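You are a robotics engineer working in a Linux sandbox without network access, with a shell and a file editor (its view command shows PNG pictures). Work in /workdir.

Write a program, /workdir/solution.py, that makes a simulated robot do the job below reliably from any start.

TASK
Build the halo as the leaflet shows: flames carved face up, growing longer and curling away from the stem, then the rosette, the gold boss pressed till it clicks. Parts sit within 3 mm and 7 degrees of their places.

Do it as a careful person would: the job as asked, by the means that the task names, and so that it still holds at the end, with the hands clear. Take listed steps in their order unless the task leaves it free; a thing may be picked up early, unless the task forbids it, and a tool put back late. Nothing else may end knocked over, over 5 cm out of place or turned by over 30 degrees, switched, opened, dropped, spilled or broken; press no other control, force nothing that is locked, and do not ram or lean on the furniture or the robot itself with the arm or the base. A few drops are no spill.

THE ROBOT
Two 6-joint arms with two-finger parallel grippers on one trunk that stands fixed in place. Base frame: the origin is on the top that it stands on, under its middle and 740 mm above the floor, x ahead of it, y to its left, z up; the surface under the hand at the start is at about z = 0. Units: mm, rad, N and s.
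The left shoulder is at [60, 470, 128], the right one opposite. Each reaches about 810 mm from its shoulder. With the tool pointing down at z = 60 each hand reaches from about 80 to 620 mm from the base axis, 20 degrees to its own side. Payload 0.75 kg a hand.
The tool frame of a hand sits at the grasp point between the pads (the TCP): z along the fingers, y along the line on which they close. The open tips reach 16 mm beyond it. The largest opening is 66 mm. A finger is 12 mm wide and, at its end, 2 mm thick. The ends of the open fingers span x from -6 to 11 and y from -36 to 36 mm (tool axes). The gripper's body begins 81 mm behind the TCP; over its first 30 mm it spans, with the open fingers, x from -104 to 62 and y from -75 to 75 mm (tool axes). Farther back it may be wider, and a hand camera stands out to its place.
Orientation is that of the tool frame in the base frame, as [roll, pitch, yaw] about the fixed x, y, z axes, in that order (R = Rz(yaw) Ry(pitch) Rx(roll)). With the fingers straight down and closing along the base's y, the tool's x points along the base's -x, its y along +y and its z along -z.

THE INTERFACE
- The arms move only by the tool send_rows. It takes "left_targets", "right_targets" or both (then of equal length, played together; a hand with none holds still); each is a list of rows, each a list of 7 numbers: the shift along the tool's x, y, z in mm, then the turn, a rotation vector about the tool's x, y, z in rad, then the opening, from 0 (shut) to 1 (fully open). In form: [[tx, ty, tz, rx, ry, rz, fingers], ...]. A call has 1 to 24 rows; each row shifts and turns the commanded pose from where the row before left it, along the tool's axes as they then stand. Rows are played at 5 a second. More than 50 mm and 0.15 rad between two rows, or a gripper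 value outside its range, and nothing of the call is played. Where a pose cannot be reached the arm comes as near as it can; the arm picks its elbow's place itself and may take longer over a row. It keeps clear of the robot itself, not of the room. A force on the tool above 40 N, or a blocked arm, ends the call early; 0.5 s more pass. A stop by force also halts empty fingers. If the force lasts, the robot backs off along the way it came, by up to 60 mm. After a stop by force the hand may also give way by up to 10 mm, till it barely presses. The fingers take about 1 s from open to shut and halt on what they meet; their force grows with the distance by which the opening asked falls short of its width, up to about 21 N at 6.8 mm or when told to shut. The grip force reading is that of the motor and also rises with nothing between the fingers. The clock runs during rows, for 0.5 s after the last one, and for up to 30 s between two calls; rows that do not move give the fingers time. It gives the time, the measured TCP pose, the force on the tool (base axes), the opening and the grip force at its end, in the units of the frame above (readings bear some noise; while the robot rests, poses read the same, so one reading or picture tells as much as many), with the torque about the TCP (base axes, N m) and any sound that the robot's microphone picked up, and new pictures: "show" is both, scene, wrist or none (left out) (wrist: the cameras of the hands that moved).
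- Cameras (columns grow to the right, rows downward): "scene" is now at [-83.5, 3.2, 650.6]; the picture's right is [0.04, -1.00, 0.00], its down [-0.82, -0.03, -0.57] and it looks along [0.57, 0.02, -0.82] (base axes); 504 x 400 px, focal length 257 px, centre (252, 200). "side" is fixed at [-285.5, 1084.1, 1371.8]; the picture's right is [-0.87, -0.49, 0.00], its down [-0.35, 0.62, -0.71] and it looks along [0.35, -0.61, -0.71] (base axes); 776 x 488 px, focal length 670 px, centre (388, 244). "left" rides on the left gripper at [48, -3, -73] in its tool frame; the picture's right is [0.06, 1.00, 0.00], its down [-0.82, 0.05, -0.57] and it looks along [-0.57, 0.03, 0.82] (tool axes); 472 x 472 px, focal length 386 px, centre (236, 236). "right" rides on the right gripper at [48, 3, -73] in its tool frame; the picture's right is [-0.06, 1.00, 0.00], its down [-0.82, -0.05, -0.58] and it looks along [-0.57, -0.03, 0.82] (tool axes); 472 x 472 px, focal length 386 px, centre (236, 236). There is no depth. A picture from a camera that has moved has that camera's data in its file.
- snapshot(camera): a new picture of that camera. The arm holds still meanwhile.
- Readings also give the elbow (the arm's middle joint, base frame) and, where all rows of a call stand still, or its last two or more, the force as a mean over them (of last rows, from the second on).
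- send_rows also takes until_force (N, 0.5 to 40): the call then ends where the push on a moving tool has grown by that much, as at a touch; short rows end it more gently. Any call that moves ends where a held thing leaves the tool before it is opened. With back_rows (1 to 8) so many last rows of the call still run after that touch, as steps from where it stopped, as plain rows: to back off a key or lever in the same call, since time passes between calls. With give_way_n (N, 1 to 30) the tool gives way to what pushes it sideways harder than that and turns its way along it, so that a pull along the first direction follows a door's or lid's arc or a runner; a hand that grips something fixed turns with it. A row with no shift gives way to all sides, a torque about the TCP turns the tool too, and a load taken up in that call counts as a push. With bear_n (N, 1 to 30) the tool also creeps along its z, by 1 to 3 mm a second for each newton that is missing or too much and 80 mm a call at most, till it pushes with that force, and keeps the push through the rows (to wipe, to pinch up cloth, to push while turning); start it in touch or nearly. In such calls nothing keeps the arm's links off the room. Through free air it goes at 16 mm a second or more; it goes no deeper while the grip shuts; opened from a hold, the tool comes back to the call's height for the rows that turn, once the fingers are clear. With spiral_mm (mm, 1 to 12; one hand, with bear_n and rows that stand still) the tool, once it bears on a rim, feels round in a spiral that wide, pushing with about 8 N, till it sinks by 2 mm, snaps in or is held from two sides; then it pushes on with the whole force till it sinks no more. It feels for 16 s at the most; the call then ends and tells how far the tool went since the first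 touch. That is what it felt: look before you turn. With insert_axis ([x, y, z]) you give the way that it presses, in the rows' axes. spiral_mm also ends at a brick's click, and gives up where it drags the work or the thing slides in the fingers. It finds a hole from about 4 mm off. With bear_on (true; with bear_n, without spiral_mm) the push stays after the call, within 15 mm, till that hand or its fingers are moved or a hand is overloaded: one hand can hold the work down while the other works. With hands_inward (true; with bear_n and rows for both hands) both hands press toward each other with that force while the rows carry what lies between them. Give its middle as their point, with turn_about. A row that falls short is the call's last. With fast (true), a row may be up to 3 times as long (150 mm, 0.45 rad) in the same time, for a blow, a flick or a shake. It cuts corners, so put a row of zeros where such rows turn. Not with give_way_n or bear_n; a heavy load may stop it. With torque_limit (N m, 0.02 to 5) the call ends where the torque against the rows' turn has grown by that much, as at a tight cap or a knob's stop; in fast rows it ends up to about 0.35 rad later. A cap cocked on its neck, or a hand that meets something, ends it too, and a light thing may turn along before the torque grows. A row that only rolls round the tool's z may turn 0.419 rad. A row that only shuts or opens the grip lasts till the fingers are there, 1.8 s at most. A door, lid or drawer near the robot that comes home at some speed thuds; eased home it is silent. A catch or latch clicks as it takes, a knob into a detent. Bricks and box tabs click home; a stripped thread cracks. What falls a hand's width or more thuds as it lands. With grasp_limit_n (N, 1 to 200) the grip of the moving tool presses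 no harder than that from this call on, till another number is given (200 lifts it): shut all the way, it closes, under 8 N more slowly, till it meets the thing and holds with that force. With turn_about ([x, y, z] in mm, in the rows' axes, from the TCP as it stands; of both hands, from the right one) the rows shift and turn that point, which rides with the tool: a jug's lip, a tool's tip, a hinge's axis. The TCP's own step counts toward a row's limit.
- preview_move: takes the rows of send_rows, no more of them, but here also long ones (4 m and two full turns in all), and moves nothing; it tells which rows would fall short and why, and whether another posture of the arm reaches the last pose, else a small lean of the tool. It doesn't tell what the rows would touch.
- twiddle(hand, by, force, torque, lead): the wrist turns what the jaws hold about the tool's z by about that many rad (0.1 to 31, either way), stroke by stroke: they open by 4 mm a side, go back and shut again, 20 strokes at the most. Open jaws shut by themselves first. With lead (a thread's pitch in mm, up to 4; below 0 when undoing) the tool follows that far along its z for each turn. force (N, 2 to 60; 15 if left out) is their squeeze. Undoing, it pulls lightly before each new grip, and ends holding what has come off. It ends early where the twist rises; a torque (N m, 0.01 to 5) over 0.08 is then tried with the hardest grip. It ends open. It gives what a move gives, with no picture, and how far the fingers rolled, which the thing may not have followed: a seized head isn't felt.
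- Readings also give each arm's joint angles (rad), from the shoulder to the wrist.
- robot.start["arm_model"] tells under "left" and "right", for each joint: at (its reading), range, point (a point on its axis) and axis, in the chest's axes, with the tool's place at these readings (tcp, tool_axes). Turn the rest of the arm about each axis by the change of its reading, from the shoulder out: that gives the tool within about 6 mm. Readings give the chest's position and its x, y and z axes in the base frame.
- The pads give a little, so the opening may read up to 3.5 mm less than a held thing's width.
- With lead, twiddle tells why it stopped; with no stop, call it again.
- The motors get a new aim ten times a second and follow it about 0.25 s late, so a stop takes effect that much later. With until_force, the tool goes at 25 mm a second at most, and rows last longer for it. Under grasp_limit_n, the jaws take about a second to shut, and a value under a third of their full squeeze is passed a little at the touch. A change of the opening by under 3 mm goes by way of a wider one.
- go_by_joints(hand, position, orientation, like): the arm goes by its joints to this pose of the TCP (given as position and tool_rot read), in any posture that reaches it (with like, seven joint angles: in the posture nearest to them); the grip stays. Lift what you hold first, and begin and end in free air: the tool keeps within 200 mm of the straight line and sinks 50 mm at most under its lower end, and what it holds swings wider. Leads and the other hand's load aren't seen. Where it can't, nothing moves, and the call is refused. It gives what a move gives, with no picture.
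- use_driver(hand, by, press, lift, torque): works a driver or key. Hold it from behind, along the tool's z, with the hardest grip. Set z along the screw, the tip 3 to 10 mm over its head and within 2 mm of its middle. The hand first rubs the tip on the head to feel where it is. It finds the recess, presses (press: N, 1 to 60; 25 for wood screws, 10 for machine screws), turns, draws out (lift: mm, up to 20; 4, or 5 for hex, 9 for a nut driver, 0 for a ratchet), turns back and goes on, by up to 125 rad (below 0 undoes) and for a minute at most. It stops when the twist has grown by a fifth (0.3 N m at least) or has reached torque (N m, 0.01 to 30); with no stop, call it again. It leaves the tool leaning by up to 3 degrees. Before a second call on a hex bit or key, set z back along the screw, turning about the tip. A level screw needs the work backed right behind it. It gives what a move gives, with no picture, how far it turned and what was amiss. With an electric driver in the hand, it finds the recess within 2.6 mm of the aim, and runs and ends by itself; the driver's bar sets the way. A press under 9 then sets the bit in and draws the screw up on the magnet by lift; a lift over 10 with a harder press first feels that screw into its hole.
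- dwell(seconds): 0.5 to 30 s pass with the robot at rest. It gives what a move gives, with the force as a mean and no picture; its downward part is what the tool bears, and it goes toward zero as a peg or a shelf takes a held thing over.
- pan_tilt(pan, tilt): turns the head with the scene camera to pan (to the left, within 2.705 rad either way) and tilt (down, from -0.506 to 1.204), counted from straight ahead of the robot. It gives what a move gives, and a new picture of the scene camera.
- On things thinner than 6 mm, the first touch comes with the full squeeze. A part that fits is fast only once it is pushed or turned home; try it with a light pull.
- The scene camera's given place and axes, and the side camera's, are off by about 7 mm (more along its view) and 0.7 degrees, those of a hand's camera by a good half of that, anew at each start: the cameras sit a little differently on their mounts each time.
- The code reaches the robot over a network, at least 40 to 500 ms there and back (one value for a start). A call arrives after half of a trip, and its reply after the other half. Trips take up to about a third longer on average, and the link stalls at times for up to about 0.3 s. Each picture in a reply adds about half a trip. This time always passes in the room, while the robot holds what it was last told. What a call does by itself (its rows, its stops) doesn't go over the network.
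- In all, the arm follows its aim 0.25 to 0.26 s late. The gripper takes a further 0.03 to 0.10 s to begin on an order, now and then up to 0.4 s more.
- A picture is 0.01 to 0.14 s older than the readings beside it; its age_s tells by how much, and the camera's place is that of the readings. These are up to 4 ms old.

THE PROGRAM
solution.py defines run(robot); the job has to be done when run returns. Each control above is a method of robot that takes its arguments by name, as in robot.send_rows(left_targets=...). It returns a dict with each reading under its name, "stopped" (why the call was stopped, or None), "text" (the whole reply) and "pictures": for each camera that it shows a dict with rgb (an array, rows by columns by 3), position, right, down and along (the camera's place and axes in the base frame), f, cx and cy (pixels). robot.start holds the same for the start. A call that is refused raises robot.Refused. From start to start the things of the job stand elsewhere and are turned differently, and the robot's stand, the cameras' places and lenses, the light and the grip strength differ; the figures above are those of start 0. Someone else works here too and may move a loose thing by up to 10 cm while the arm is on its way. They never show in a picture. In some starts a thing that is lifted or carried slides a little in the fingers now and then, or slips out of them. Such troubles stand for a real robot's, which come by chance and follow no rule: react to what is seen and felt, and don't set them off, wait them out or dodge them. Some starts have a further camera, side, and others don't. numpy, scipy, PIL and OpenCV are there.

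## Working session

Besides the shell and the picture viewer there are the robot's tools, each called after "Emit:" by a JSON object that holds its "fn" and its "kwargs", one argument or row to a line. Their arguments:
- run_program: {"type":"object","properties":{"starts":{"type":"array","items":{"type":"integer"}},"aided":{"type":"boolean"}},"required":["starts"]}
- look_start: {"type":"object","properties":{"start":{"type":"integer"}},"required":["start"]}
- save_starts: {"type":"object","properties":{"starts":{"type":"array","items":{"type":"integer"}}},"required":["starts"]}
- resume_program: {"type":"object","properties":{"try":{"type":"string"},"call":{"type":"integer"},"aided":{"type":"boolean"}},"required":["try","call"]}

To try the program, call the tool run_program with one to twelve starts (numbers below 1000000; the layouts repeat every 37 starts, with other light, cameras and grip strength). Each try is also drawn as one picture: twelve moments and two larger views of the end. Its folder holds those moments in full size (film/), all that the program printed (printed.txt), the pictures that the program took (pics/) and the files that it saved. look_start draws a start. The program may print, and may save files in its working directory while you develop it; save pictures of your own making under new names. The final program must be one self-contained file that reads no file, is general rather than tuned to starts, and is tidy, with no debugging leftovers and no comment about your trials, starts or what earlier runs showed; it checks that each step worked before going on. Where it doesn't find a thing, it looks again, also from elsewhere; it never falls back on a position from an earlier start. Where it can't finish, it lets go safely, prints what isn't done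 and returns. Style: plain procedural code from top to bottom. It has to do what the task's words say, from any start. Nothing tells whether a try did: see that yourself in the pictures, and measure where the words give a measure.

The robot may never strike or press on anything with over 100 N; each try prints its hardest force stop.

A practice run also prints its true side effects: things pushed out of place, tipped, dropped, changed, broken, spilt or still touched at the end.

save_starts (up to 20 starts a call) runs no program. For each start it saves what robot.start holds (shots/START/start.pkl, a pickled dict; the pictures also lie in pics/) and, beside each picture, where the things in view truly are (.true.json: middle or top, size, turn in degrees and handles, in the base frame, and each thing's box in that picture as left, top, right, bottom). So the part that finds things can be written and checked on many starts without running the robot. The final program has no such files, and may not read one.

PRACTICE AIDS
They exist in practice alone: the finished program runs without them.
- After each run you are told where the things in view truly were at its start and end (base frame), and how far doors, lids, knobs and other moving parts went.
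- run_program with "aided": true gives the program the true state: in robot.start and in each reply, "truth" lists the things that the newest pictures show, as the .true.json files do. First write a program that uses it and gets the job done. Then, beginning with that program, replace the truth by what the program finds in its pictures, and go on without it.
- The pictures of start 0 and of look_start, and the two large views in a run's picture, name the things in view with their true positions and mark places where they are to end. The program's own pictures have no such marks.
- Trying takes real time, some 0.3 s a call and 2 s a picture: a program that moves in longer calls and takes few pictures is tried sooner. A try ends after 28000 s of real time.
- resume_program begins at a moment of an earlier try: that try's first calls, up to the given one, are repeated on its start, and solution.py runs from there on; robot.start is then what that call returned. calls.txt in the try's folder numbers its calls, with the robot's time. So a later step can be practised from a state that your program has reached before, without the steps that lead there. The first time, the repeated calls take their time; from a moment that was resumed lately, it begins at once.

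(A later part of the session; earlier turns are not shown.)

```bash
cd /workdir && cat p/d_find.py; cat /tmp/an5.py; cat build.py; cat ed.py
```

```text
# ---------------------------------------------------------------- finding the parts

STAIN = 0.12    # the warmth that a stain adds to the table
CALIBRATION_SPREAD = np.r_[0.03, 0.02, 0.02, 0.06, 0.03, 0.03, 3, 3, 4, 0.007, 0.007, 0.007]
DISC_VIEWS = ((260, 0, 0.3), (200, 1, -0.15), (200, 2.4, 0.3), (180, -0.7, 0.2), (200, -2.4, 0))


def middle(name):
    return apply(ROOM['at'][name], PART[name]['centre'])


def loose():
    """The parts that are known to lie loose on the table."""
    return [name for name in ROOM['at'] if name != DISC and name not in ROOM['fitted']]


def perched(name):
    """Whether a part lies on top of others, or leans on them."""
    return ROOM['at'][name][2, 3] != 0


def in_place(name):
    """Whether a part is in or just above its place on the disc."""
    return name in KIT and norm(gap(ROOM['at'][name], place_of(name, ROOM['at'][DISC]))[:2]) < 4


def forms_of(names):
    """All the ways in which these parts may lie."""
    return [form for form, part in PART.items() if part['real'] in names]


def missing(names):
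    """Those of these parts whose place is not known."""
    return [name for name in names if not any(PART[form]['real'] == name for form in ROOM['at'])]


def nearest_hands(point):
    return sorted(SIDE, key=lambda hand: norm((SHOULDER[hand] - point)[:2]))


def look_at(hand, point, away, yaw=0., tilt=0.3):
    """A picture of a point by the hand's camera, from as near to this viewpoint as the arm gets; or None."""
    sighted = ARM[hand]['mount'][:3, 3] + away * np.array([-0.47, 0, 0.88])
    for share in (1, 0.75, 0.5, 0):
        for lean in (0, 0.2, -0.2, 0.4, -0.4, 0.6):
            axes = rz(azimuth(hand, point)) @ ry(-lean) @ rz(yaw * share) @ DOWN @ ry(tilt)
            pose = frame(point) @ axes @ frame(-sighted)
            if (pose @ TIP)[2, 3] > TRAVEL_HEIGHT and reaches(hand, pose, 4):
                if ARM[hand]['hold'] is None:
                    ARM[hand]['grip'] = FULL_OPENING
                travel(hand, pose, look=True, still=3)
                return hand_view(hand)
    return None


def head_view():
    for hand in SIDE:
        if not ARM[hand]['parked']:
            park(hand)
    reply = ROOM['robot'].pan_tilt(pan=0., tilt=1.1)
    picture = reply['pictures']['scene']
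    dbg_truth(reply) #dbg
    dbg_other('head') #dbg
    view = view_of(picture, ROOM['head error'] @ camera_pose(picture))
    map_table(view)
    return view


def calibrate():
    """Finds the joint offsets and camera mounts of both arms that explain all their sightings of the disc."""
    first = {'left': 0, 'right': 12}

    def misfit(x):
        terms = [x[:24] / np.tile(CALIBRATION_SPREAD, 2)]
        for hand, q, seen, weight, spot in ROOM['sightings']:
            c, disc = x[first[hand]:][:12], flat(*x[24 + 3 * spot:][:3])
            error = weight @ twist(inv(forward(hand, q + c[:6]) @ mount(hand, c) @ seen) @ disc)
            terms.append(error / (1 + error @ error / 16) ** 0.25)
        return np.concatenate(terms)

    start = np.concatenate([ARM['left']['calibration'], ARM['right']['calibration'], *ROOM['spots']])
    scale = np.r_[CALIBRATION_SPREAD, CALIBRATION_SPREAD, [3, 3, 0.03] * len(ROOM['spots'])]
    x = least_squares(misfit, start, x_scale=scale, max_nfev=12).x
    for hand in SIDE:
        ARM[hand]['calibration'] = x[first[hand]:][:12]
    ROOM['spots'] = list(x[24:].reshape(-1, 3))
    ROOM['at'][DISC] = flat(*ROOM['spots'][-1])
    dbg_note('   cal', misfit(x)[24:].std().round(2), x[:24] / np.tile([.01745] * 6 + [1] * 3 + [.01745] * 3, 2), x[-3:] * [1, 1, 57.3]) #dbg


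def calibrate_head(view, patches):
    """Corrects the head camera's pose, so that the patches it sees fall on the parts that the hands have measured."""
    pairs = [(blob['place'], middle(name)) for blob in patches for name in loose()
             if norm(blob['place'] - middle(name)) < 30 and 0.75 < blob['area'] / PART[name]['area'] < 2.4]
    if len(pairs) < 6:
        return
    seen, measured = np.moveaxis(pairs, 1, 0)
    pixels, spread = pixel_of(view, seen), np.repeat([8, 0.012], 3)

    def misfit(x):
        pose = view['pose'] @ frame(x[:3], turn(x[3:]))
        return np.r_[x / spread, (project(view['lens'], apply(inv(pose), measured)) - pixels).ravel()]

    x = least_squares(misfit, np.zeros(6), x_scale=spread, loss='soft_l1').x
    ROOM['head error'] = view['pose'] @ frame(x[:3], turn(x[3:])) @ inv(view['pose']) @ ROOM['head error']
    dbg_note('   head cal', len(pairs), show6(x), misfit(np.zeros(6))[6:].std().round(2), misfit(x)[6:].std().round(2), 'wall', ROOM['right wall'], ROOM['back wall'], [int(np.interp(y, *ROOM['foot'])) for y in range(-300, 400, 50)]) #dbg


def measure_halo(hand, viewpoint=DISC_VIEWS[0], reach=60, turns=1):
    """Looks at the halo, as far as it is built, from a viewpoint. Gives the fit with the arm's angles, or None.

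    The slots look alike all round, so it may be tried in so many turns, a slot apart, to see where the stem is.
    """
    view = look_at(hand, middle(DISC), *viewpoint)
    if view is None:
        return None
    model, spread = halo_model([name for name in ROOM['fitted'] if name in FLAMES]), (30, 30, 30, 0.1, 0.1, 0.1)
    rough = slide(view, model, ROOM['at'][DISC], reach, np.arange(-0.3, 0.31, 0.05), (0.93, 1, 1.07))
    found = fit(view, model, rough, spread, (14, 10, 6, 4, 3, 2, 2))
    turned = [fit(view, model, found['pose'] @ rz(k * np.pi / 5), spread, (4, 3, 2, 2)) for k in range(1, turns)]
    dbg_note('   turns', found['count'], [int(result['count']) for result in turned]) #dbg
    found = max([found] + [result for result in turned if result['count'] > found['count'] + 20],
                key=lambda result: result['count'])
    dbg_note('   disc', found['count'], round(found['share'], 2), show6(twist(inv(ROOM['at'][DISC]) @ found['pose']))) #dbg
    return dict(found, q=view['q']) if good(found) and found['count'] >= 120 else None


def study_disc(viewpoints):
    """Looks at the bare disc from these viewpoints with both hands, and calibrates the arms on it.

    Gives the number of sightings. They count only if the head camera sees the disc in one place before and after.
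    """
    disc, sure, spot = ROOM['at'][DISC], 0, len(ROOM['spots'])
    before, calibrations = spot_halo(head_view(), disc), {hand: ARM[hand]['calibration'] for hand in SIDE}
    ROOM['spots'].append(np.r_[disc[:2, 3], heading(disc)])
    for hand in nearest_hands(disc[:3, 3]):
        for viewpoint in viewpoints:
            earlier = sum(sighting[0] == hand for sighting in ROOM['sightings'])
            found = measure_halo(hand, viewpoint, 60 if earlier else 110)
            if found is None or (sure > 1 and earlier > 2 and norm(gap(found['pose'], ROOM['at'][DISC])[:2]) > 20):
                continue
            covariance = 4 * inv(found['information']) + np.diag(np.repeat([0.25, 0.0015], 3) ** 2)
            weight = np.linalg.cholesky(inv(covariance)).T
            ROOM['sightings'].append((hand, found['q'], found['seen'], weight, spot))
            calibrate()
            sure += 1
    drift = gap(spot_halo(head_view(), disc), before)
    say('drift', show6(drift)) #dbg
    if norm(drift[:3]) < 7 and abs(drift[5]) < 0.08:
        return sure
    ROOM['at'][DISC], ROOM['spots'] = disc, ROOM['spots'][:spot]
    ROOM['sightings'] = [sighting for sighting in ROOM['sightings'] if sighting[-1] < spot]
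    for hand in SIDE:
        ARM[hand]['calibration'] = calibrations[hand]
    return 0


def move_halo(disc):
    ROOM['at'].update({name: place_of(name, disc) for name in [DISC] + ROOM['fitted']})


def pinpoint_halo():
    """Measures the halo's pose with a hand's camera, from near where it is thought to be."""
    for viewpoint in DISC_VIEWS[:2]:
        for hand in nearest_hands(middle(DISC)):
            found = measure_halo(hand, viewpoint, turns=10)
            if found is not None:
                move_halo(level(found['pose']))
                return True
    return False


def spot_halo(view, disc):
    """The halo's rough pose in the head camera's picture, or None. disc is where it was last, if that is known."""
    if disc is None:
        matches = [match for threshold in (0.17, 0.13, 0.22) for blob in blobs(view, threshold)
                   for match in likeness(view, blob, [DISC]) if match[0] > 0.65]
        return max(matches, key=lambda match: match[0])[2] if matches else None
    model, near = halo_model(ROOM['fitted']), (10, (-0.1, -0.05, 0, 0.05, 0.1))
    for searches in ([near], [(55, np.arange(-3.1, 3.1, 0.1)), near]):
        rough = disc
        for reach, angles in searches:
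            rough = slide(view, model, rough, reach, angles)
            place = on_table(view, pixel_of(view, rough[:3, 3]), 0)
            rough = flat(place[0], place[1], heading(rough))
        if norm(gap(rough, disc)[:3]) < 12:
            break
    return rough


def find_disc():
    """Finds the bare disc with the head camera, and calibrates the arms and the head camera on it."""
    for _ in range(4):
        rough = spot_halo(head_view(), None)
        if rough is not None:
            ROOM['at'][DISC] = rough
            if study_disc(DISC_VIEWS) >= len(DISC_VIEWS):
                ROOM['head error'] = frame(gap(ROOM['at'][DISC], rough)[:3]) @ ROOM['head error']
                return True
    return False


def forget(name):
    """Notes that a part no longer lies where it did."""
    ROOM['last'][PART[name]['real']] = ROOM['at'].pop(name)


def locate(name, pose):
    """Notes where a part lies, and in which way."""
    for form in forms_of([PART[name]['real']]):
        ROOM['at'].pop(form, None)
    ROOM['at'][name] = pose


def resting(pose):
    """A measured pose put flat on the table, unless the part clearly leans on something."""
    return level(pose) if slant(pose) < 0.1 and pose[2, 3] < 9 else pose


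def explained(place):
    """Whether a patch seen at this place is a known part."""
    return any(norm((middle(name) - place)[:2]) < (45 if name == DISC else 17) for name in ROOM['at'])


def others_in(view, name, grown=13):
    """The pixels taken up by all known parts but this one."""
    mask = np.zeros_like(view['hidden'])
    for other, pose in ROOM['at'].items():
        if other != name and apply(inv(view['pose']), middle(other))[2] > 30:
            mask |= cover(view, PART[other], pose, grown)
    return mask


def background(view, name):
    """The view tuned to a part, and the pixels against which its outline cannot be told."""
    return tuned(view, name), 0 if PART[name]['real'] in (ROSETTE, BOSS) else others_in(view, name)


def seating(view, name):
    """How much too high a part stands in its place; None if the view does not show it there."""
    (view, hidden), place = background(view, name), place_of(name, ROOM['at'][DISC])
    spread = (2, 2, 4, 0.06, 0.08, 0.06) if name in FLAMES else (1, 1, 4, 0.03, 0.03, 0.1)
    found = max((fit(view, PART[name], place, spread, (16, 12, 8, 5, 3, 2, 2), hidden, lifted(place, height))
                 for height in (0, 7)), key=lambda result: result['count'])
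    error = twist(inv(place) @ found['pose'])
    say('seated', name, found['count'], round(found['share'], 2), show6(error)) #dbg
    square = norm(error[3:5]) < 0.15 and (abs(error[5]) < 0.1 or name == BOSS)
    return error[2] if good(found) and norm(error[:2]) < 4 and square else None


def seek(view, name, place):
    """Searches a view for a lost part: in its slot, against other parts, or on top of the halo. Gives form and pose."""
    (tuned_view, known), home = background(view, name), place_of(name, ROOM['at'][DISC])
    height = seating(view, name) if norm(gap(ROOM['last'][name], home)[:2]) < 15 else None
    if height is not None:
        return name, lifted(home, max(height, 0))
    found = make_out(tuned_view, forms_of([name]), known)
    for form in (name, name + ' face down'):
        if found is None and name in FLAMES and norm(place - middle(DISC)) < 200:
            pose = trace(view, form, middle(DISC), 130, np.arange(0, 2 * np.pi, np.pi / 40))
            found = None if pose is None else (form, pose)
    if found is None:
        ROOM['heaps'] += [blob['place'] for blob in blobs(tuned_view, 0.17, known) if blob['whole'] and beside(blob)
                          and 0.25 < blob['area'] / PART[name]['area'] < 3]
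    return found


def inspect(place, away=260, yaw=0.):
    """Looks down on a place and notes every loose part that is in full view, and any that was lost there."""
    views = (look_at(hand, place, away, yaw) for hand in nearest_hands(place))
    view, told = next((view for view in views if view is not None), None), [DISC, *ROOM['fitted']]
    if view is None:
        return
    names = KIT + [form for form in forms_of(missing(ROOM['last'])) if form not in KIT]
    for tuned_view in (view, tuned(view, None, STAIN), tuned(view, ROSETTE), tuned(view, BOSS)):
        for blob in blobs(tuned_view, 0.17):
            if blob['whole'] and not explained(blob['place']) and norm((blob['place'] - place)[:2]) < 220:
                name, pose = identify(tuned_view, blob, names) or (DISC, None)
                if PART[name]['real'] not in told:
                    locate(name, level(pose))
                    told.append(PART[name]['real'])
                    dbg_note('   found', name, show6(twist(pose)), apply(pose, PART[name]['centre']), dbg_tell(PART[name]['real'])) #dbg
    for lost in missing(ROOM['last']):
        name, pose = seek(view, lost, place) or (lost, None)
        if pose is not None:
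            locate(name, resting(pose))
            say('made out', name, show6(twist(pose)), apply(pose, PART[name]['centre']), dbg_tell(lost)) #dbg


def survey(wanted):
    """Brings the places of the halo and the parts up to date. Sweeps the table if one of those wanted is missing."""
    view, ROOM['heaps'] = head_view(), []
    rough = spot_halo(view, ROOM['at'].get(DISC))
    if rough is None:
        return False
    error = gap(rough, ROOM['at'].get(DISC, shift(0, 0, 99)))
    dbg_note('   head sees halo', show6(error)) #dbg
    if norm(error[:3]) > 12 or abs(error[5]) > 0.15:
        say('halo moved', show6(error)) #dbg
        move_halo(rough)
        pinpoint_halo()
    patches = blobs(view, 0.17, cover(view, halo_model(ROOM['fitted']), rough, 7))
    for blob in sorted(patches, key=lambda blob: blob['place'][1]):
        familiar = any(norm(blob['place'] - stray) < 15 for stray in ROOM['strays'])
        if not explained(blob['place']) and not familiar and blob['area'] < 7000:
            inspect(blob['place'], 190 if missing(ROOM['last']) else 260)
    known = others_in(view, None, 9)
    ROOM['clutter'] = ROOM['covered'][sample(known, pixel_of(view, ROOM['covered']), 0) == 0, :2]
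    calibrate_head(view, patches)
    strays = [blob['place'] for blob in blobs(view, 0.17, known) if blob['area'] < 7000]
    ROOM['strays'] += strays
    likely = [ROOM['last'][name][:3, 3] for name in missing(ROOM['last'])] + [middle(DISC)]
    everywhere = [np.array([x, y, 7.]) for y in (-400, -240, -80, 80, 240, 400) for x in (150, 320, 490)]
    for places, names, viewpoint in ((likely, KIT, ()), (strays, wanted, (200, 1.2)), (everywhere, wanted, ())):
        for place in places:
            if missing(names):
                say('sweep', place, [(name,dbg_tell(name)) for name in missing(names)]) #dbg
                inspect(place, *viewpoint)
    return not missing(wanted)


def sight(hand, name):
    """Measures a loose part from close by, near where it is thought to lie. Gives its pose, or None."""
    view, part, pose = hand_view(hand), PART[name], ROOM['at'][name]
    if part['real'] in FLAMES and pose[2, 3] > 12 and slant(pose) < 0.01:
        return trace(view, name, middle(name), 25, heading(pose) + np.arange(-0.2, 0.21, 0.04))
    hidden = others_in(view, name) if pose[2, 3] < 5 else background(view, name)[1]
    tilt, yaw = 0.01 + 0.3 * slant(pose), 0.2 if part['turns'] <= 8 else 0.001
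    for tuned_view in (tuned(view, name), tuned(view, None, STAIN), view):
        rough = slide(tuned_view, part, pose, 60, yaw * np.linspace(-0.75, 0.75, 7), hidden=hidden)
        found = fit(tuned_view, part, pose, (15, 15, 1.5 + 20 * slant(pose), tilt, tilt, yaw), (10, 8, 5, 3, 2, 2),
                    hidden, rough)
        dbg_note('   sight', name, found['count'], round(found['share'], 2), show6(twist(inv(pose) @ found['pose']))) #dbg
        if good(found) and faces(view, name, found['pose']):
            return found['pose']
    return None
import json,cv2,numpy as np,os
os.chdir('/tmp')
import solution as S
from solution import *
S.dbg_note=lambda*a:print(*a);DBG['draw']=False
def load(n,hand):
    f=f'/workdir/runs/047_start268/pics/{n}_{hand}';p=json.load(open(f+'.json'));p['rgb']=cv2.imread(f+'.png')[...,::-1];return p
ROOM.update(at={},fitted=ORDER[:4],last={})
name='right medium flame'
try: ROOM.update({k:v for k,v in __import__('pickle').load(open('/workdir/runs/043_start222/state210.pkl','rb'))[1].items() if k not in('at','fitted','last')})
except Exception as e: print(e)
for n,h in ((260,'left'),(266,'right'),(272,'right'),(264,'right'),(293,'right'),(291,'right')):
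    p=load(n,h);view=view_of(p,camera_pose(p));model=halo_model(ORDER[:4]);disc=flat(200,0,0.3)
    best=None
    for dz in (-8,0,8):
        rough=slide(view,model,lifted(disc,dz),90,np.arange(-.2,.21,.04))
        f=fit(view,model,rough,(10,10,8,.05,.05,.1),(16,12,8,6,4,3,2,2),0)
        if best is None or f['count']>best['count']: best=f
    print(n,best['count'],round(best['share'],2),show6(twist(best['pose'])))
    move_halo(best['pose']);print('  ->',seating(view,name))
import sys,re
fs=['a_base.py','b_arm.py','c_see.py','d_find.py','e_plan.py','f_job.py']
s='\n\n\n'.join(open('/workdir/p/'+f).read().strip('\n') for f in fs)+'\n'
if 'final' in sys.argv:
    s=''.join(l for l in s.splitlines(True) if '#dbg' not in l)
else:
    s+='\n'+open('/workdir/p/dbg.py').read()
    for a in sys.argv[1:]: s+='\n'+open(a).read()
compile(s,'solution.py','exec')
open('/workdir/solution.py','w').write(s)
import re
def sub(f,a,b,n=1):
    s=open('/workdir/p/'+f).read();assert s.count(a)>=1,(f,a);assert n==0 or s.count(a)==n,(f,a,s.count(a));open('/workdir/p/'+f,'w').write(s.replace(a,b))
def fn(f,name,new):
    s=open('/workdir/p/'+f).read();m=re.search(r'^def '+name+r'\(.*?(?=^\n\n\S|\Z)',s,re.S|re.M);assert m,name
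    open('/workdir/p/'+f,'w').write(s[:m.start()]+new.strip('\n')+'\n'+s[m.end():])
```

```bash
cd /workdir && cat p/a_base.py p/b_arm.py
```

```text
"""Builds the flame halo: disc, nine flames, rosette and boss.

Poses are 4x4 matrices in the base frame; lengths are in mm and angles in rad. A part's own frame lies on its
underside: under the middle of a round part, and at a flame's root with x towards its tip.
"""
import cv2
import numpy as np
from numpy.linalg import inv, norm
from scipy.optimize import least_squares
from scipy.spatial.distance import cdist
from scipy.spatial.transform import Rotation

ARM = {}    # for each hand: joint aim and reading, grip, calibration, and what it holds
ROOM = {}   # the robot, its last reply, the edges of the table and the places of the parts


# ---------------------------------------------------------------- rigid motions

def turn(vector):
    angle = np.sqrt(vector[0] ** 2 + vector[1] ** 2 + vector[2] ** 2)
    if angle < 1e-12:
        return np.eye(3)
    x, y, z = np.asarray(vector) / angle
    cross = np.array([[0, -z, y], [z, 0, -x], [-y, x, 0]])
    return np.eye(3) + np.sin(angle) * cross + (1 - np.cos(angle)) * cross @ cross


def frame(position=(0, 0, 0), axes=np.eye(3)):
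    pose = np.eye(4)
    pose[:3, :3], pose[:3, 3] = axes, position
    return pose


def shift(x, y, z):
    return frame((x, y, z))


def rx(angle):
    c, s = np.cos(angle), np.sin(angle)
    return np.array([[1, 0, 0, 0], [0, c, -s, 0], [0, s, c, 0], [0, 0, 0, 1]])


def ry(angle):
    c, s = np.cos(angle), np.sin(angle)
    return np.array([[c, 0, s, 0], [0, 1, 0, 0], [-s, 0, c, 0], [0, 0, 0, 1]])


def rz(angle):
    c, s = np.cos(angle), np.sin(angle)
    return np.array([[c, -s, 0, 0], [s, c, 0, 0], [0, 0, 1, 0], [0, 0, 0, 1]])


def flat(x, y, angle):
    return shift(x, y, 0) @ rz(angle)


def lifted(pose, height):
    return shift(0, 0, height) @ pose


def apply(pose, points):
    return np.asarray(points, float) @ pose[:3, :3].T + pose[:3, 3]


def heading(pose):
    return np.arctan2(pose[1, 0], pose[0, 0])


def level(pose):
    return flat(pose[0, 3], pose[1, 3], heading(pose))


def slant(pose):
    return np.arccos(min(pose[2, 2], 1))


def twist(pose):
    """A pose as six numbers: its shift and its rotation vector."""
    return np.r_[pose[:3, 3], Rotation.from_matrix(pose[:3, :3]).as_rotvec()]


def gap(a, b):
    """Shift and rotation vector from pose b to pose a, in base axes."""
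    return twist(frame(a[:3, 3] - b[:3, 3], a[:3, :3] @ b[:3, :3].T))


# ---------------------------------------------------------------- the parts

DISC, ROSETTE, BOSS = 'disc', 'rosette', 'boss'

# Flame bodies seen from above, carved face up, as they sit left of the crown.
FLAME_BODY = {
    'crown': [(0, -17.9), (16.3, -20.2), (20.5, -20.4), (24.8, -19.8), (27, -16.6), (32.9, -16.1), (40.1, -14.2),
              (51.7, -9.5), (53.7, -7.4), (77.5, -1.7), (80.2, -0.6), (80.2, 0.6), (77.5, 1.7), (53.7, 7.4),
              (51.7, 9.5), (40.1, 14.2), (32.9, 16.1), (27, 16.6), (24.8, 19.8), (20.5, 20.4), (16.3, 20.2),
              (0, 17.9)],
    'long': [(0, -17.5), (7.1, -19.6), (13.6, -21.1), (15.4, -21.2), (16.9, -18.4), (23.7, -20.1), (29, -20.6),
             (39.2, -20.6), (40.7, -19.4), (48.7, -21), (58.9, -24.2), (61.4, -24.1), (67.3, -26), (67, -24.4),
             (50.4, -10.5), (47.6, -7), (35.8, 5.1), (32.1, 8.2), (27.7, 11.1), (26.3, 14.3), (25, 15.4),
             (20.9, 17.4), (16.3, 18.4), (6.1, 17.8), (3.8, 18.7), (0, 17.7)],
    'medium': [(0, -17.5), (5.8, -19.6), (11.3, -21.1), (12.5, -21.1), (13.7, -18.3), (18.2, -19.6), (22.1, -20.1),
               (31.8, -19.8), (33.3, -18.5), (39.2, -19.3), (45.6, -21.2), (54.6, -22.4), (54.9, -21.9), (54.8, -21),
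               (48.2, -15.4), (41.1, -8.7), (29.6, 5.5), (26.5, 8.6), (22.9, 11.1), (21.7, 14.5), (20.4, 15.5),
               (17.7, 17.2), (13.7, 18.4), (7.1, 17.7), (1.7, 18.4), (0, 17.2)],
    'short': [(0, -18.2), (5.2, -20.1), (9, -21.3), (10.1, -21.3), (11, -18.5), (16, -19.9), (20.6, -19.8),
              (25.8, -18.9), (26.9, -17.4), (32, -17.7), (37.1, -18.8), (40.9, -18.2), (44.3, -19.1), (44.2, -17.2),
              (33.6, -7.1), (31.1, -3.1), (22.3, 8.7), (18.5, 11.9), (17.2, 15.8), (13.4, 18.2), (10.7, 18.7),
              (7.1, 18.2), (1.7, 18.7), (0, 17.8)],
    'tiny': [(0, -18.1), (5.5, -20.6), (7.5, -21), (8, -18.7), (14.3, -19.2), (19.1, -17.4), (20.1, -15.9),
             (24.4, -15.7), (28.7, -16), (30.2, -15), (32.9, -15), (33.1, -13.5), (25, -5), (16.5, 9.6),
             (13.8, 12.3), (13, 15.9), (10.6, 18.1), (8.2, 18.9), (2.9, 17.9), (1.9, 18.8), (0, 17.7)]}


def edge_samples(low, top, step):
    """Points, with their directions, along the lower, upper and jutting upright edges of a solid."""
    sense = np.sign(cv2.contourArea(low[:, :2].astype(np.float32), True))
    points, ways = [], []
    for i in range(len(low)):
        edges = [(ring[i - 1], ring[i]) for ring in (low, top)]
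        before, after = low[i - 1] - low[i - 2], low[i] - low[i - 1]
        if sense * np.cross(before, after)[2] > 0.3 * norm(before) * norm(after):
            edges.append((low[i - 1], top[i - 1]))
        for a, b in edges:
            count = max(1, round(norm(b - a) / step))
            points += [a + (b - a) * (k + 0.5) / count for k in range(count)]
            ways += [(b - a) / norm(b - a)] * count
    return np.c_[points, ways]


def model_of(solids, step=1.0):
    """A model made of solids, each given by its lower and its upper ring of corners."""
    samples = np.concatenate([edge_samples(low, top, step) for low, top in solids])
    moments = cv2.moments(solids[0][0][:, :2].astype(np.float32))
    centre = np.array([moments['m10'] / moments['m00'], moments['m01'] / moments['m00'], 7])
    rim = samples[samples[:, 2] == 0, :3]
    inner = [rim[::12] * k + centre * [1, 1, 0] * (1 - k) for k in (0.3, 0.65)]
    return dict(solids=solids, points=samples[:, :3], ways=samples[:, 3:], centre=centre, area=moments['m00'],
                footprint=np.concatenate([rim[::4], *inner]))


def prism(outline, height):
    outline = np.array(outline, float)[:, :2]
    return np.c_[outline, np.zeros(len(outline))], np.c_[outline, np.broadcast_to(height, len(outline))]


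def circle(radius, z, count=24):
    angles = np.arange(count) * 2 * np.pi / count
    return np.c_[radius * np.cos(angles), radius * np.sin(angles), np.full(count, z)]


def flame_model(size, side):
    tenon = [(0, 16), (0, 5.68), (-14.15, 9.2), (-14.15, -9.2), (0, -5.68), (0, -16)]
    heights = [14.8, 16, 16, 16, 16, 14.8] + [13.6] * len(FLAME_BODY[size])
    return model_of([prism(np.array(tenon + FLAME_BODY[size]) * [1, side], heights)])


def disc_model():
    side = [(65, -21.12, 0), (65, -6.02, 0), (50.98, -9.55, 0), (50.98, 9.55, 0), (65, 6.02, 0)]
    rim = [corner[:2] for k in range(-4, 5) for corner in apply(rz(k * np.pi / 5), side)]
    stem = [(-65, 21.12), (-65.1, 16.83), (-71.33, 15.54), (-95.06, 10.97), (-117, 11)]
    return model_of([prism(rim + stem + [(x, -y) for x, y in stem[:0:-1]], 15.2)], 1.5)


def rosette_model():
    angles = np.linspace(-1.24, 1.24, 9)[:-1]
    petal = np.c_[18 + 9.2 * np.cos(angles), 9.2 * np.sin(angles), 0 * angles]
    return model_of([prism(np.concatenate([apply(rz(k * np.pi / 4), petal) for k in range(8)]), 10.6)], 1.2)


def boss_model():
    rings = [circle(*ring) for ring in ((11.05, 0), (11.05, 8.5), (10.2, 11.7), (7.8, 14.5), (4.2, 16.4))]
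    return model_of(list(zip(rings, rings[1:])))


def list_parts():
    """All parts in the leaflet's order: model, place on the disc, and how each is gripped and fitted.

    grip is where the fingertips go, width what they hold there, sides from how many ways they may come, and hinge
    the point about which the part may tip between them. nose is the point that enters, entry how far above its
    place it meets the slot or the peg, and turns the number of ways in which the part fits.
    """
    parts = {DISC: dict(disc_model(), place=np.eye(4), grip=(0, 0, 20), width=8, sides=12, turns=1)}
    for k, size in enumerate(FLAME_BODY):
        widest = 0.245 * max(FLAME_BODY[size])[0]
        for side, word in ((1, 'left '), (-1, 'right ')) if k else ((0, ''),):
            parts[f'{word}{size} flame'] = dict(
                flame_model(size, side or 1), place=rz(side * k * np.pi / 5) @ shift(65.4, 0, 0),
                grip=(min(widest + 2.2, 12.5), -1.2 * side, 2.5), width=40, sides=2, hinge=(widest, 0, 4.5),
                nose=(-5, 0, 0), entry=16, turns=1)
    parts[ROSETTE] = dict(rosette_model(), place=shift(0, 0, 16), grip=(0, 0, 2.5), width=52, sides=8,
                          hinge=(0, 0, 4.5), nose=(0, 0, 0), entry=22, turns=8)
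    parts[BOSS] = dict(boss_model(), place=shift(0, 0, 29), grip=(0, 0, 3.5), width=22, sides=12, hinge=(0, 0, 5.5),
                       nose=(0, 0, 0), entry=9, turns=12)
    return {name: dict(part, real=name, lies='face up', pitch=0) for name, part in parts.items()}


def tumbled(part, rotation, **traits):
    """A part as it lies on the table after a fall that has turned it so."""
    pose = lifted(rotation, -apply(rotation, part['points'])[:, 2].min())
    points = apply(pose, part['points'])
    return dict(part, solids=[tuple(apply(pose, ring) for ring in solid) for solid in part['solids']], points=points,
                ways=apply(rotation, part['ways']), centre=apply(pose, part['centre']), footprint=points[::7], **traits)


def list_tumbles(parts):
    """The other ways in which the parts may lie after a fall.

    pitch is how the hand leans to take such a part, and tipping how far it turns the part before it lets go.
    """
    boss, chamfered = dict(parts[BOSS], pitch=0.75, tipping=np.pi / 2), np.diag([0.965, 0.965, 1, 1])
    forms = {'boss on side': tumbled(boss, ry(np.pi / 2), lies='on side', grip=(2, 0, 4), sides=2, turns=1, area=320),
             'boss face down': tumbled(boss, rx(np.pi) @ chamfered, lies='face down', grip=(0, 0, 5))}
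    for name in FLAMES + [ROSETTE]:
        part = parts[name]
        forms[name + ' face down'] = tumbled(part, rx(np.pi), lies='face down', pitch=0.75, tipping=2,
                                             grip=(max(part['hinge'][0] - 3, 0), -part['grip'][1], 2.5))
    for name in FLAMES:
        part = parts[name]
        hull = cv2.convexHull(part['solids'][0][0][:, :2].astype(np.float32))[:, 0] @ [1, 1j]
        for k, (a, b) in enumerate(zip(hull, np.roll(hull, 1))):
            if 0 < ((part['centre'] @ [1, 1j, 0] - a) / (b - a)).real < 1 and abs(b - a) > 10:
                form = tumbled(part, rx(-np.pi / 2) @ rz(-np.angle(b - a)), lies='on edge', area=0.55 * part['area'],
                               width=14.5, tipping=0.6)
                forms[f'{name} on edge {k}'] = dict(form, grip=(*form['centre'][:2], max(form['centre'][2], 20)))
    return forms


PART = list_parts()
KIT, ORDER, FLAMES = list(PART), list(PART)[1:], list(PART)[1:-2]
PART.update(list_tumbles(PART))


def halo_model(names):
    """The disc with these parts in their places."""
    return model_of([tuple(apply(PART[name]['place'], ring) for ring in solid)
                     for name in [DISC, *names] for solid in PART[name]['solids']], 1.5)


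# ---------------------------------------------------------------- the arms

SIDE = {'left': 1, 'right': -1}
SHOULDER = {hand: np.array([60., 470 * side, 128]) for hand, side in SIDE.items()}
UPPER_ARM, FOREARM, WRIST, CRANK = 305.9, 300.0, 199.7, 0.1974
JOINT_LOW = np.array([-3.0, -1.8, 0.5, -1.5, 0.2, -2.94])
JOINT_HIGH = np.array([3.0, 1.2, 3.05, 1.5, 2.18, 2.94])
DOWN = np.diag([-1., 1, -1, 1])     # tool pointing down
TIP = shift(3.5, 0, 16)             # between the fingertips, in the tool frame
FULL_OPENING = 66
TRAVEL_HEIGHT = 62                  # of the fingertips
HAND_SHAPE = np.array([(x, side * y, z) for x, y, z in (
    (-2, 30, 16), (9, 30, 16), (3, 10, 16), (-15, 48, -20), (15, 48, -20), (-22, 70, -60), (0, 72, -60), (22, 70, -60),
    (62, 12, -75), (40, 30, -80), (62, 12, -111), (-60, 25, -100), (-104, 12, -111), (-104, 12, -150),
    (50, 50, -200), (-50, 50, -200)) for side in (1, -1)])
BODY_SHAPE = HAND_SHAPE[HAND_SHAPE[:, 2] < -50]
ELBOW_SHAPE = [(-18, -42, 315), (-18, 42, 315)]     # the back corners of the upper arm


def forward(hand, q):
    return (frame(SHOULDER[hand]) @ rz(q[0]) @ ry(q[1] + CRANK) @ shift(0, 0, UPPER_ARM) @ ry(q[2] - CRANK)
            @ shift(0, 0, FOREARM) @ rz(q[3]) @ ry(q[4]) @ rz(q[5]) @ shift(0, 0, WRIST))


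def inverse(hand, pose):
    w = pose[:3, 3] - WRIST * pose[:3, 2] - SHOULDER[hand]
    waist = np.arctan2(w[1], w[0])
    elbow = np.arccos(np.clip((w @ w - UPPER_ARM ** 2 - FOREARM ** 2) / (2 * UPPER_ARM * FOREARM), -1, 1))
    up = (np.arctan2(np.hypot(w[0], w[1]), w[2])
          - np.arctan2(FOREARM * np.sin(elbow), UPPER_ARM + FOREARM * np.cos(elbow)))
    m = (rz(waist) @ ry(up + elbow)).T @ pose
    return np.array([waist, up - CRANK, elbow + CRANK, np.arctan2(m[1, 2], m[0, 2]),
                     np.arccos(np.clip(m[2, 2], -1, 1)), np.arctan2(m[2, 1], -m[2, 0])])


def tool_at(hand, q):
    """Where the tool truly is when the joints read q."""
    return forward(hand, q + ARM[hand]['calibration'][:6])


def tool(hand):
    return tool_at(hand, ARM[hand]['q'])


def joints_for(hand, pose):
    return inverse(hand, pose) - ARM[hand]['calibration'][:6]


def mount(hand, calibration=None):
    """The hand camera's pose in the tool frame."""
    c = ARM[hand]['calibration'] if calibration is None else calibration
    return ARM[hand]['mount'] @ frame(c[6:9], turn(c[9:]))


def azimuth(hand, point):
    return np.arctan2(point[1] - SHOULDER[hand][1], point[0] - SHOULDER[hand][0])


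def read_pose(reply, hand):
    return frame(reply[hand + '_position'], Rotation.from_euler('xyz', reply[hand + '_tool_rot']).as_matrix())


def camera_pose(picture):
    return frame(picture['position'], np.array([picture['right'], picture['down'], picture['along']]).T)


def opening(hand):
    return ROOM['reply'][hand + '_opening']


def push_on(hand):
    """The upward force on the tool."""
    return ROOM['reply'][hand + '_wrist_force'][2]


def off_shoulders(points):
    return np.hypot(points[..., 0] - SHOULDER['left'][0], abs(points[..., 1]) - SHOULDER['left'][1])


def off_blocks(points):
    """How far points keep off the six-sided blocks that the shoulders stand on."""
    x, y, z = (abs(points) - SHOULDER['left'] * [1, 1, 0]).T
    beside, above = np.maximum(x, 0.5 * abs(x) + 0.866 * abs(y)) - 90, z - 72
    return np.hypot(np.maximum(beside, 0), np.maximum(above, 0)).min()


def clearance(points):
    """How far points keep off the mast, the shoulders, the walls and the leaning leaflets; all must be above ground."""
    x, y, z = points.T
    mast = np.hypot(x + 0.3 * np.maximum(z - 95, 0), y) - np.interp(z, (20, 40), (54, 32))
    shoulder = off_shoulders(points) - np.interp(z, (100, 135), (101, 62))
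    behind = np.minimum(np.interp(y, *ROOM['foot']) + 0.5 * z, ROOM['back wall']) - x - 8
    return min(mast.min(), shoulder.min(), behind.min(), y.min() - ROOM['right wall'] - 8, 10 * (z.min() + 9))


def leeway(hand, q):
    """How many mm the arm has to spare at these joint angles; below zero where it may not take them."""
    elbow = apply(frame(SHOULDER[hand]) @ rz(q[0]) @ ry(q[1]), ELBOW_SHAPE)
    joints = min((q - JOINT_LOW).min(), (JOINT_HIGH - q).min(), SIDE[hand] * q[0] + 2, 1 - SIDE[hand] * q[0])
    gripper = apply(tool_at(hand, q), HAND_SHAPE)
    body = apply(forward(hand, q), BODY_SHAPE)      # where the robot itself believes the gripper's body to be
    return min(joints / 0.015, elbow[:, 1].min() - ROOM['right wall'], clearance(gripper), off_blocks(gripper) - 18,
               clearance(body + [0, 0, 4]) + 2, body[:, 2].min())


def raised(pose):
    return lifted(pose, max(0, TRAVEL_HEIGHT - (pose @ TIP)[2, 3]))


def barred(hand, pose):
    """Whether the robot has refused to go to this pose, or to one straight above it."""
    steps = [gap(refused, pose) for refused in ARM[hand]['refused']]
    return any(norm(step[:2]) < 15 and step[2] > -15 and norm(step[3:]) < 0.1 for step in steps)


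def reaches(hand, pose, spare=0):
    """Whether the tool can come down to a pose from the travel height."""
    return (all(leeway(hand, joints_for(hand, stop)) > spare for stop in (pose, raised(pose)))
            and not barred(hand, pose))


def note(hand, reply):
    """Takes in a reply: where the arm is, and whether the boss was last heard to snap home or to pop loose."""
    ROOM['reply'], ARM[hand]['q'] = reply, inverse(hand, read_pose(reply, hand))
    heard = str(reply.get('heard'))
    home, loosened = max(heard.rfind('snap'), heard.rfind('click')), heard.rfind('pop')
    if home != loosened:
        ROOM['clicked'] = home > loosened


def send(hand, aims, still=2, look=False, **options):
    """Plays joint aims as rows of tool steps. Tells whether all of them were played."""
    arm = ARM[hand]
    poses = [forward(hand, q) for q in [arm['aim'], *aims]]
    steps = [twist(inv(a) @ b).tolist() for a, b in zip(poses, poses[1:])] + [[0.] * 6] * still
    rows = [step + [min(arm['grip'] / FULL_OPENING, 1.)] for step in steps]
    arm['aim'], complete = ([arm['aim'], *aims])[-1], True
    while rows and complete:
        show = 'wrist' if look and len(rows) <= 24 else 'none'
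        reply = ROOM['robot'].send_rows(**{hand + '_targets': rows[:24]}, show=show, **options)
        rows, complete = rows[24:], not reply['stopped'] and 'out of reach' not in reply['text']
        note(hand, reply)
        dbg_call(hand, reply, complete) #dbg
    if hand in reply.get('pictures', {}):
        arm['q'] = inverse(hand, camera_pose(reply['pictures'][hand]) @ inv(arm['mount']))
    if 'out of reach' in reply['text']:
        arm['refused'].append(tool_at(hand, arm['aim']))
    if not complete:
        arm['aim'] = arm['q']
    return complete


def set_grip(hand, width, look=False):
    ARM[hand]['grip'] = float(width)
    return send(hand, [], still=5, look=look)


def line(hand, start, end, step):
    """Joint angles for a sweep of the tool about the shoulder; the wrist rolls evenly, never through its end stop."""
    ends = []
    for q in (start, end):
        pose = forward(hand, q)
        bearing, radius = azimuth(hand, pose[:3, 3]), norm((pose[:3, 3] - SHOULDER[hand])[:2])
        lean = twist(pose @ rz(q[0] - q[5]) @ DOWN)[3:]
        ends.append(np.r_[bearing, radius, pose[2, 3], lean, q[5] - q[0]])
    change, apart = ends[1] - ends[0], gap(forward(hand, start), forward(hand, end))
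    count = int(max(norm(apart[:3]) / step, norm(apart[3:]) / 0.12, abs(change[6]) / 0.12)) + 1
    between = [ends[0] + change * k / count for k in range(1, count)]
    return [inverse(hand, frame(apply(flat(*SHOULDER[hand][:2], v[0]), (v[1], 0, v[2])), turn(v[3:6]))
                    @ DOWN @ rz(v[6])) for v in between] + [end]


def slack(q, sense):
    """How far the aim of each joint has to lead it, for friction and weight, when it moves in this sense."""
    load = 6.29 * np.sin(q[1] + CRANK) + 3.81 * np.sin(q[1] + q[2])
    return np.where(sense > 0, [2.5, 5 - 1.6 * load, 3.5, 1.5, 3, 4], [-2, -3 - 4 * load, -11, -1.5, -8, -4]) / 1000


def drive(hand, path, **options):
    """Takes the joints along a path, each aim leading by its joint's slack, and eases into the end."""
    arm = ARM[hand]
    before, end = [arm['q'], *path][-2:]
    length = norm(gap(forward(hand, before), forward(hand, end)) * [1, 1, 1, 200, 200, 200])
    path = path[:-1] + [end + (before - end) * left / length for left in (12, 5, 1.5) if left < 0.7 * length] + [end]
    aim, reached, aims = arm['aim'], arm['q'], []
    run = np.zeros(6) #dbg
    for q in path:
        change = q - reached
        moving = abs(change) > 0.0015
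        new = np.where(moving, q + slack(q, change), aim)
        reached = np.where(moving, q, reached)
        run = np.where(moving, np.where(run * change > 0, run + change, change), run) #dbg
        step = gap(forward(hand, new), forward(hand, aim))
        count = int(max(norm(step[:3]) / 47, norm(step[3:]) / 0.14)) + 1
        aims += [aim + (new - aim) * (k + 1) / count for k in range(count)]
        aim = new
    complete = send(hand, aims, **options)
    dbg_miss(hand, end, run) #dbg
    return complete


def move(hand, pose, step=15, **options):
    return drive(hand, line(hand, ARM[hand]['q'], joints_for(hand, pose), step), **options)


def drawn_in(hand, q):
    """The joint angles with the tool drawn towards the shoulder, if it is far out."""
    pose = forward(hand, q)
    outward = (pose[:3, 3] - SHOULDER[hand]) * [1, 1, 0]
    return inverse(hand, frame(outward * (min(340 / norm(outward), 1) - 1)) @ pose)


def route(hand, start, end, step):
    """The way between two raised poses: straight if that is clear, else the best one over the open table."""
    near, far = drawn_in(hand, start), drawn_in(hand, end)
    routes, costs = [[start, end], [start, near, end], [start, far, end], [start, near, far, end]], []
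    for x, y in ((280, 120), (330, 270)):
        hub = joints_for(hand, shift(x, SIDE[hand] * y, TRAVEL_HEIGHT + 20) @ DOWN)
        turning = [np.r_[hub[:5], start[5]], np.r_[hub[:5], end[5]]]
        routes += [[start, *turning, end], [start, near, *turning, far, end]]
    enough = min(leeway(hand, start), leeway(hand, end), 8) - 1
    for stops in routes:
        path = [q for a, b in zip(stops, stops[1:]) for q in line(hand, a, b, 12)]
        costs.append(sum(max(0, enough - leeway(hand, q)) for q in path) + len(path) / 20)
        if costs[0] < len(path) / 20 + 1 and len(costs) == 1:
            break
    stops = routes[np.argmin(costs)]
    if len(costs) > 1: dbg_note('   route', np.argmin(costs), np.array(costs), round(enough), min(leeway(hand, q) for a, b in zip(stops, stops[1:]) for q in line(hand, a, b, 12)).round(1)) #dbg
    return [q for a, b in zip(stops, stops[1:]) for q in line(hand, a, b, step)]


def travel(hand, pose, **options):
    """Goes up, across and down to a pose, after parking the other hand."""
    arm, other = ARM[hand], 'left' if hand == 'right' else 'right'
    if not ARM[other]['parked']:
        park(other)
    if arm['parked']:
        renew_aim(hand)
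    arm['parked'] = False
    up, above = joints_for(hand, raised(tool(hand))), joints_for(hand, raised(pose))
    path = line(hand, arm['q'], up, 15) + route(hand, up, above, 42 if arm['hold'] is None else 30)
    if raised(pose)[2, 3] > pose[2, 3] + 1:
        path += [above] + line(hand, above, joints_for(hand, pose), 15)
    return drive(hand, path, **options)


def park(hand):
    """Takes a hand up and aside, clear of the work and of the head camera's view."""
    other = 'left' if hand == 'right' else 'right'
    was_parked, ARM[other]['parked'] = ARM[other]['parked'], True
    travel(hand, shift(320, 450 * SIDE[hand], 230) @ DOWN, still=0)
    ARM[hand]['parked'], ARM[other]['parked'] = True, was_parked


def renew_aim(hand):
    """Tells the arm its aim outright: stops reset it, and steps that are added up let it drift."""
    arm = ARM[hand]
    pose = forward(hand, arm['aim'])
    reply = ROOM['robot'].go_by_joints(hand=hand, position=pose[:3, 3].tolist(),
                                       orientation=Rotation.from_matrix(pose[:3, :3]).as_euler('xyz').tolist(),
                                       like=list(ROOM['reply'][hand + '_joint angles']))
    note(hand, reply)
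    dbg_call(hand, reply, True) #dbg


def stir(hand, pose, width, calm=0, **options):
    """Eases the tool to a pose while the wrist stirs by so many mm, after some calm rows, to work past friction."""
    q = joints_for(hand, pose)
    start = ARM[hand]['aim']
    end = q + 0.6 * slack(q, np.ones(6)) + 0.4 * slack(q, -np.ones(6)) - [0, 0, 0.004, 0, 0, 0]
    aims, rows = [], 15 + calm
    for row in range(1, rows + 1):
        size = width / WRIST * np.interp(row, (calm, calm + 3, rows - 4, rows), (0, 1, 1, 0))
        circling = np.array([0, 0, 0, np.sin(1.2 * row), np.sin(0.85 * row), np.sin(row + 1)])
        aims.append(start + (end - start) * min(1, row / 8) + size * circling)
    return send(hand, aims, still=0, **options)
```

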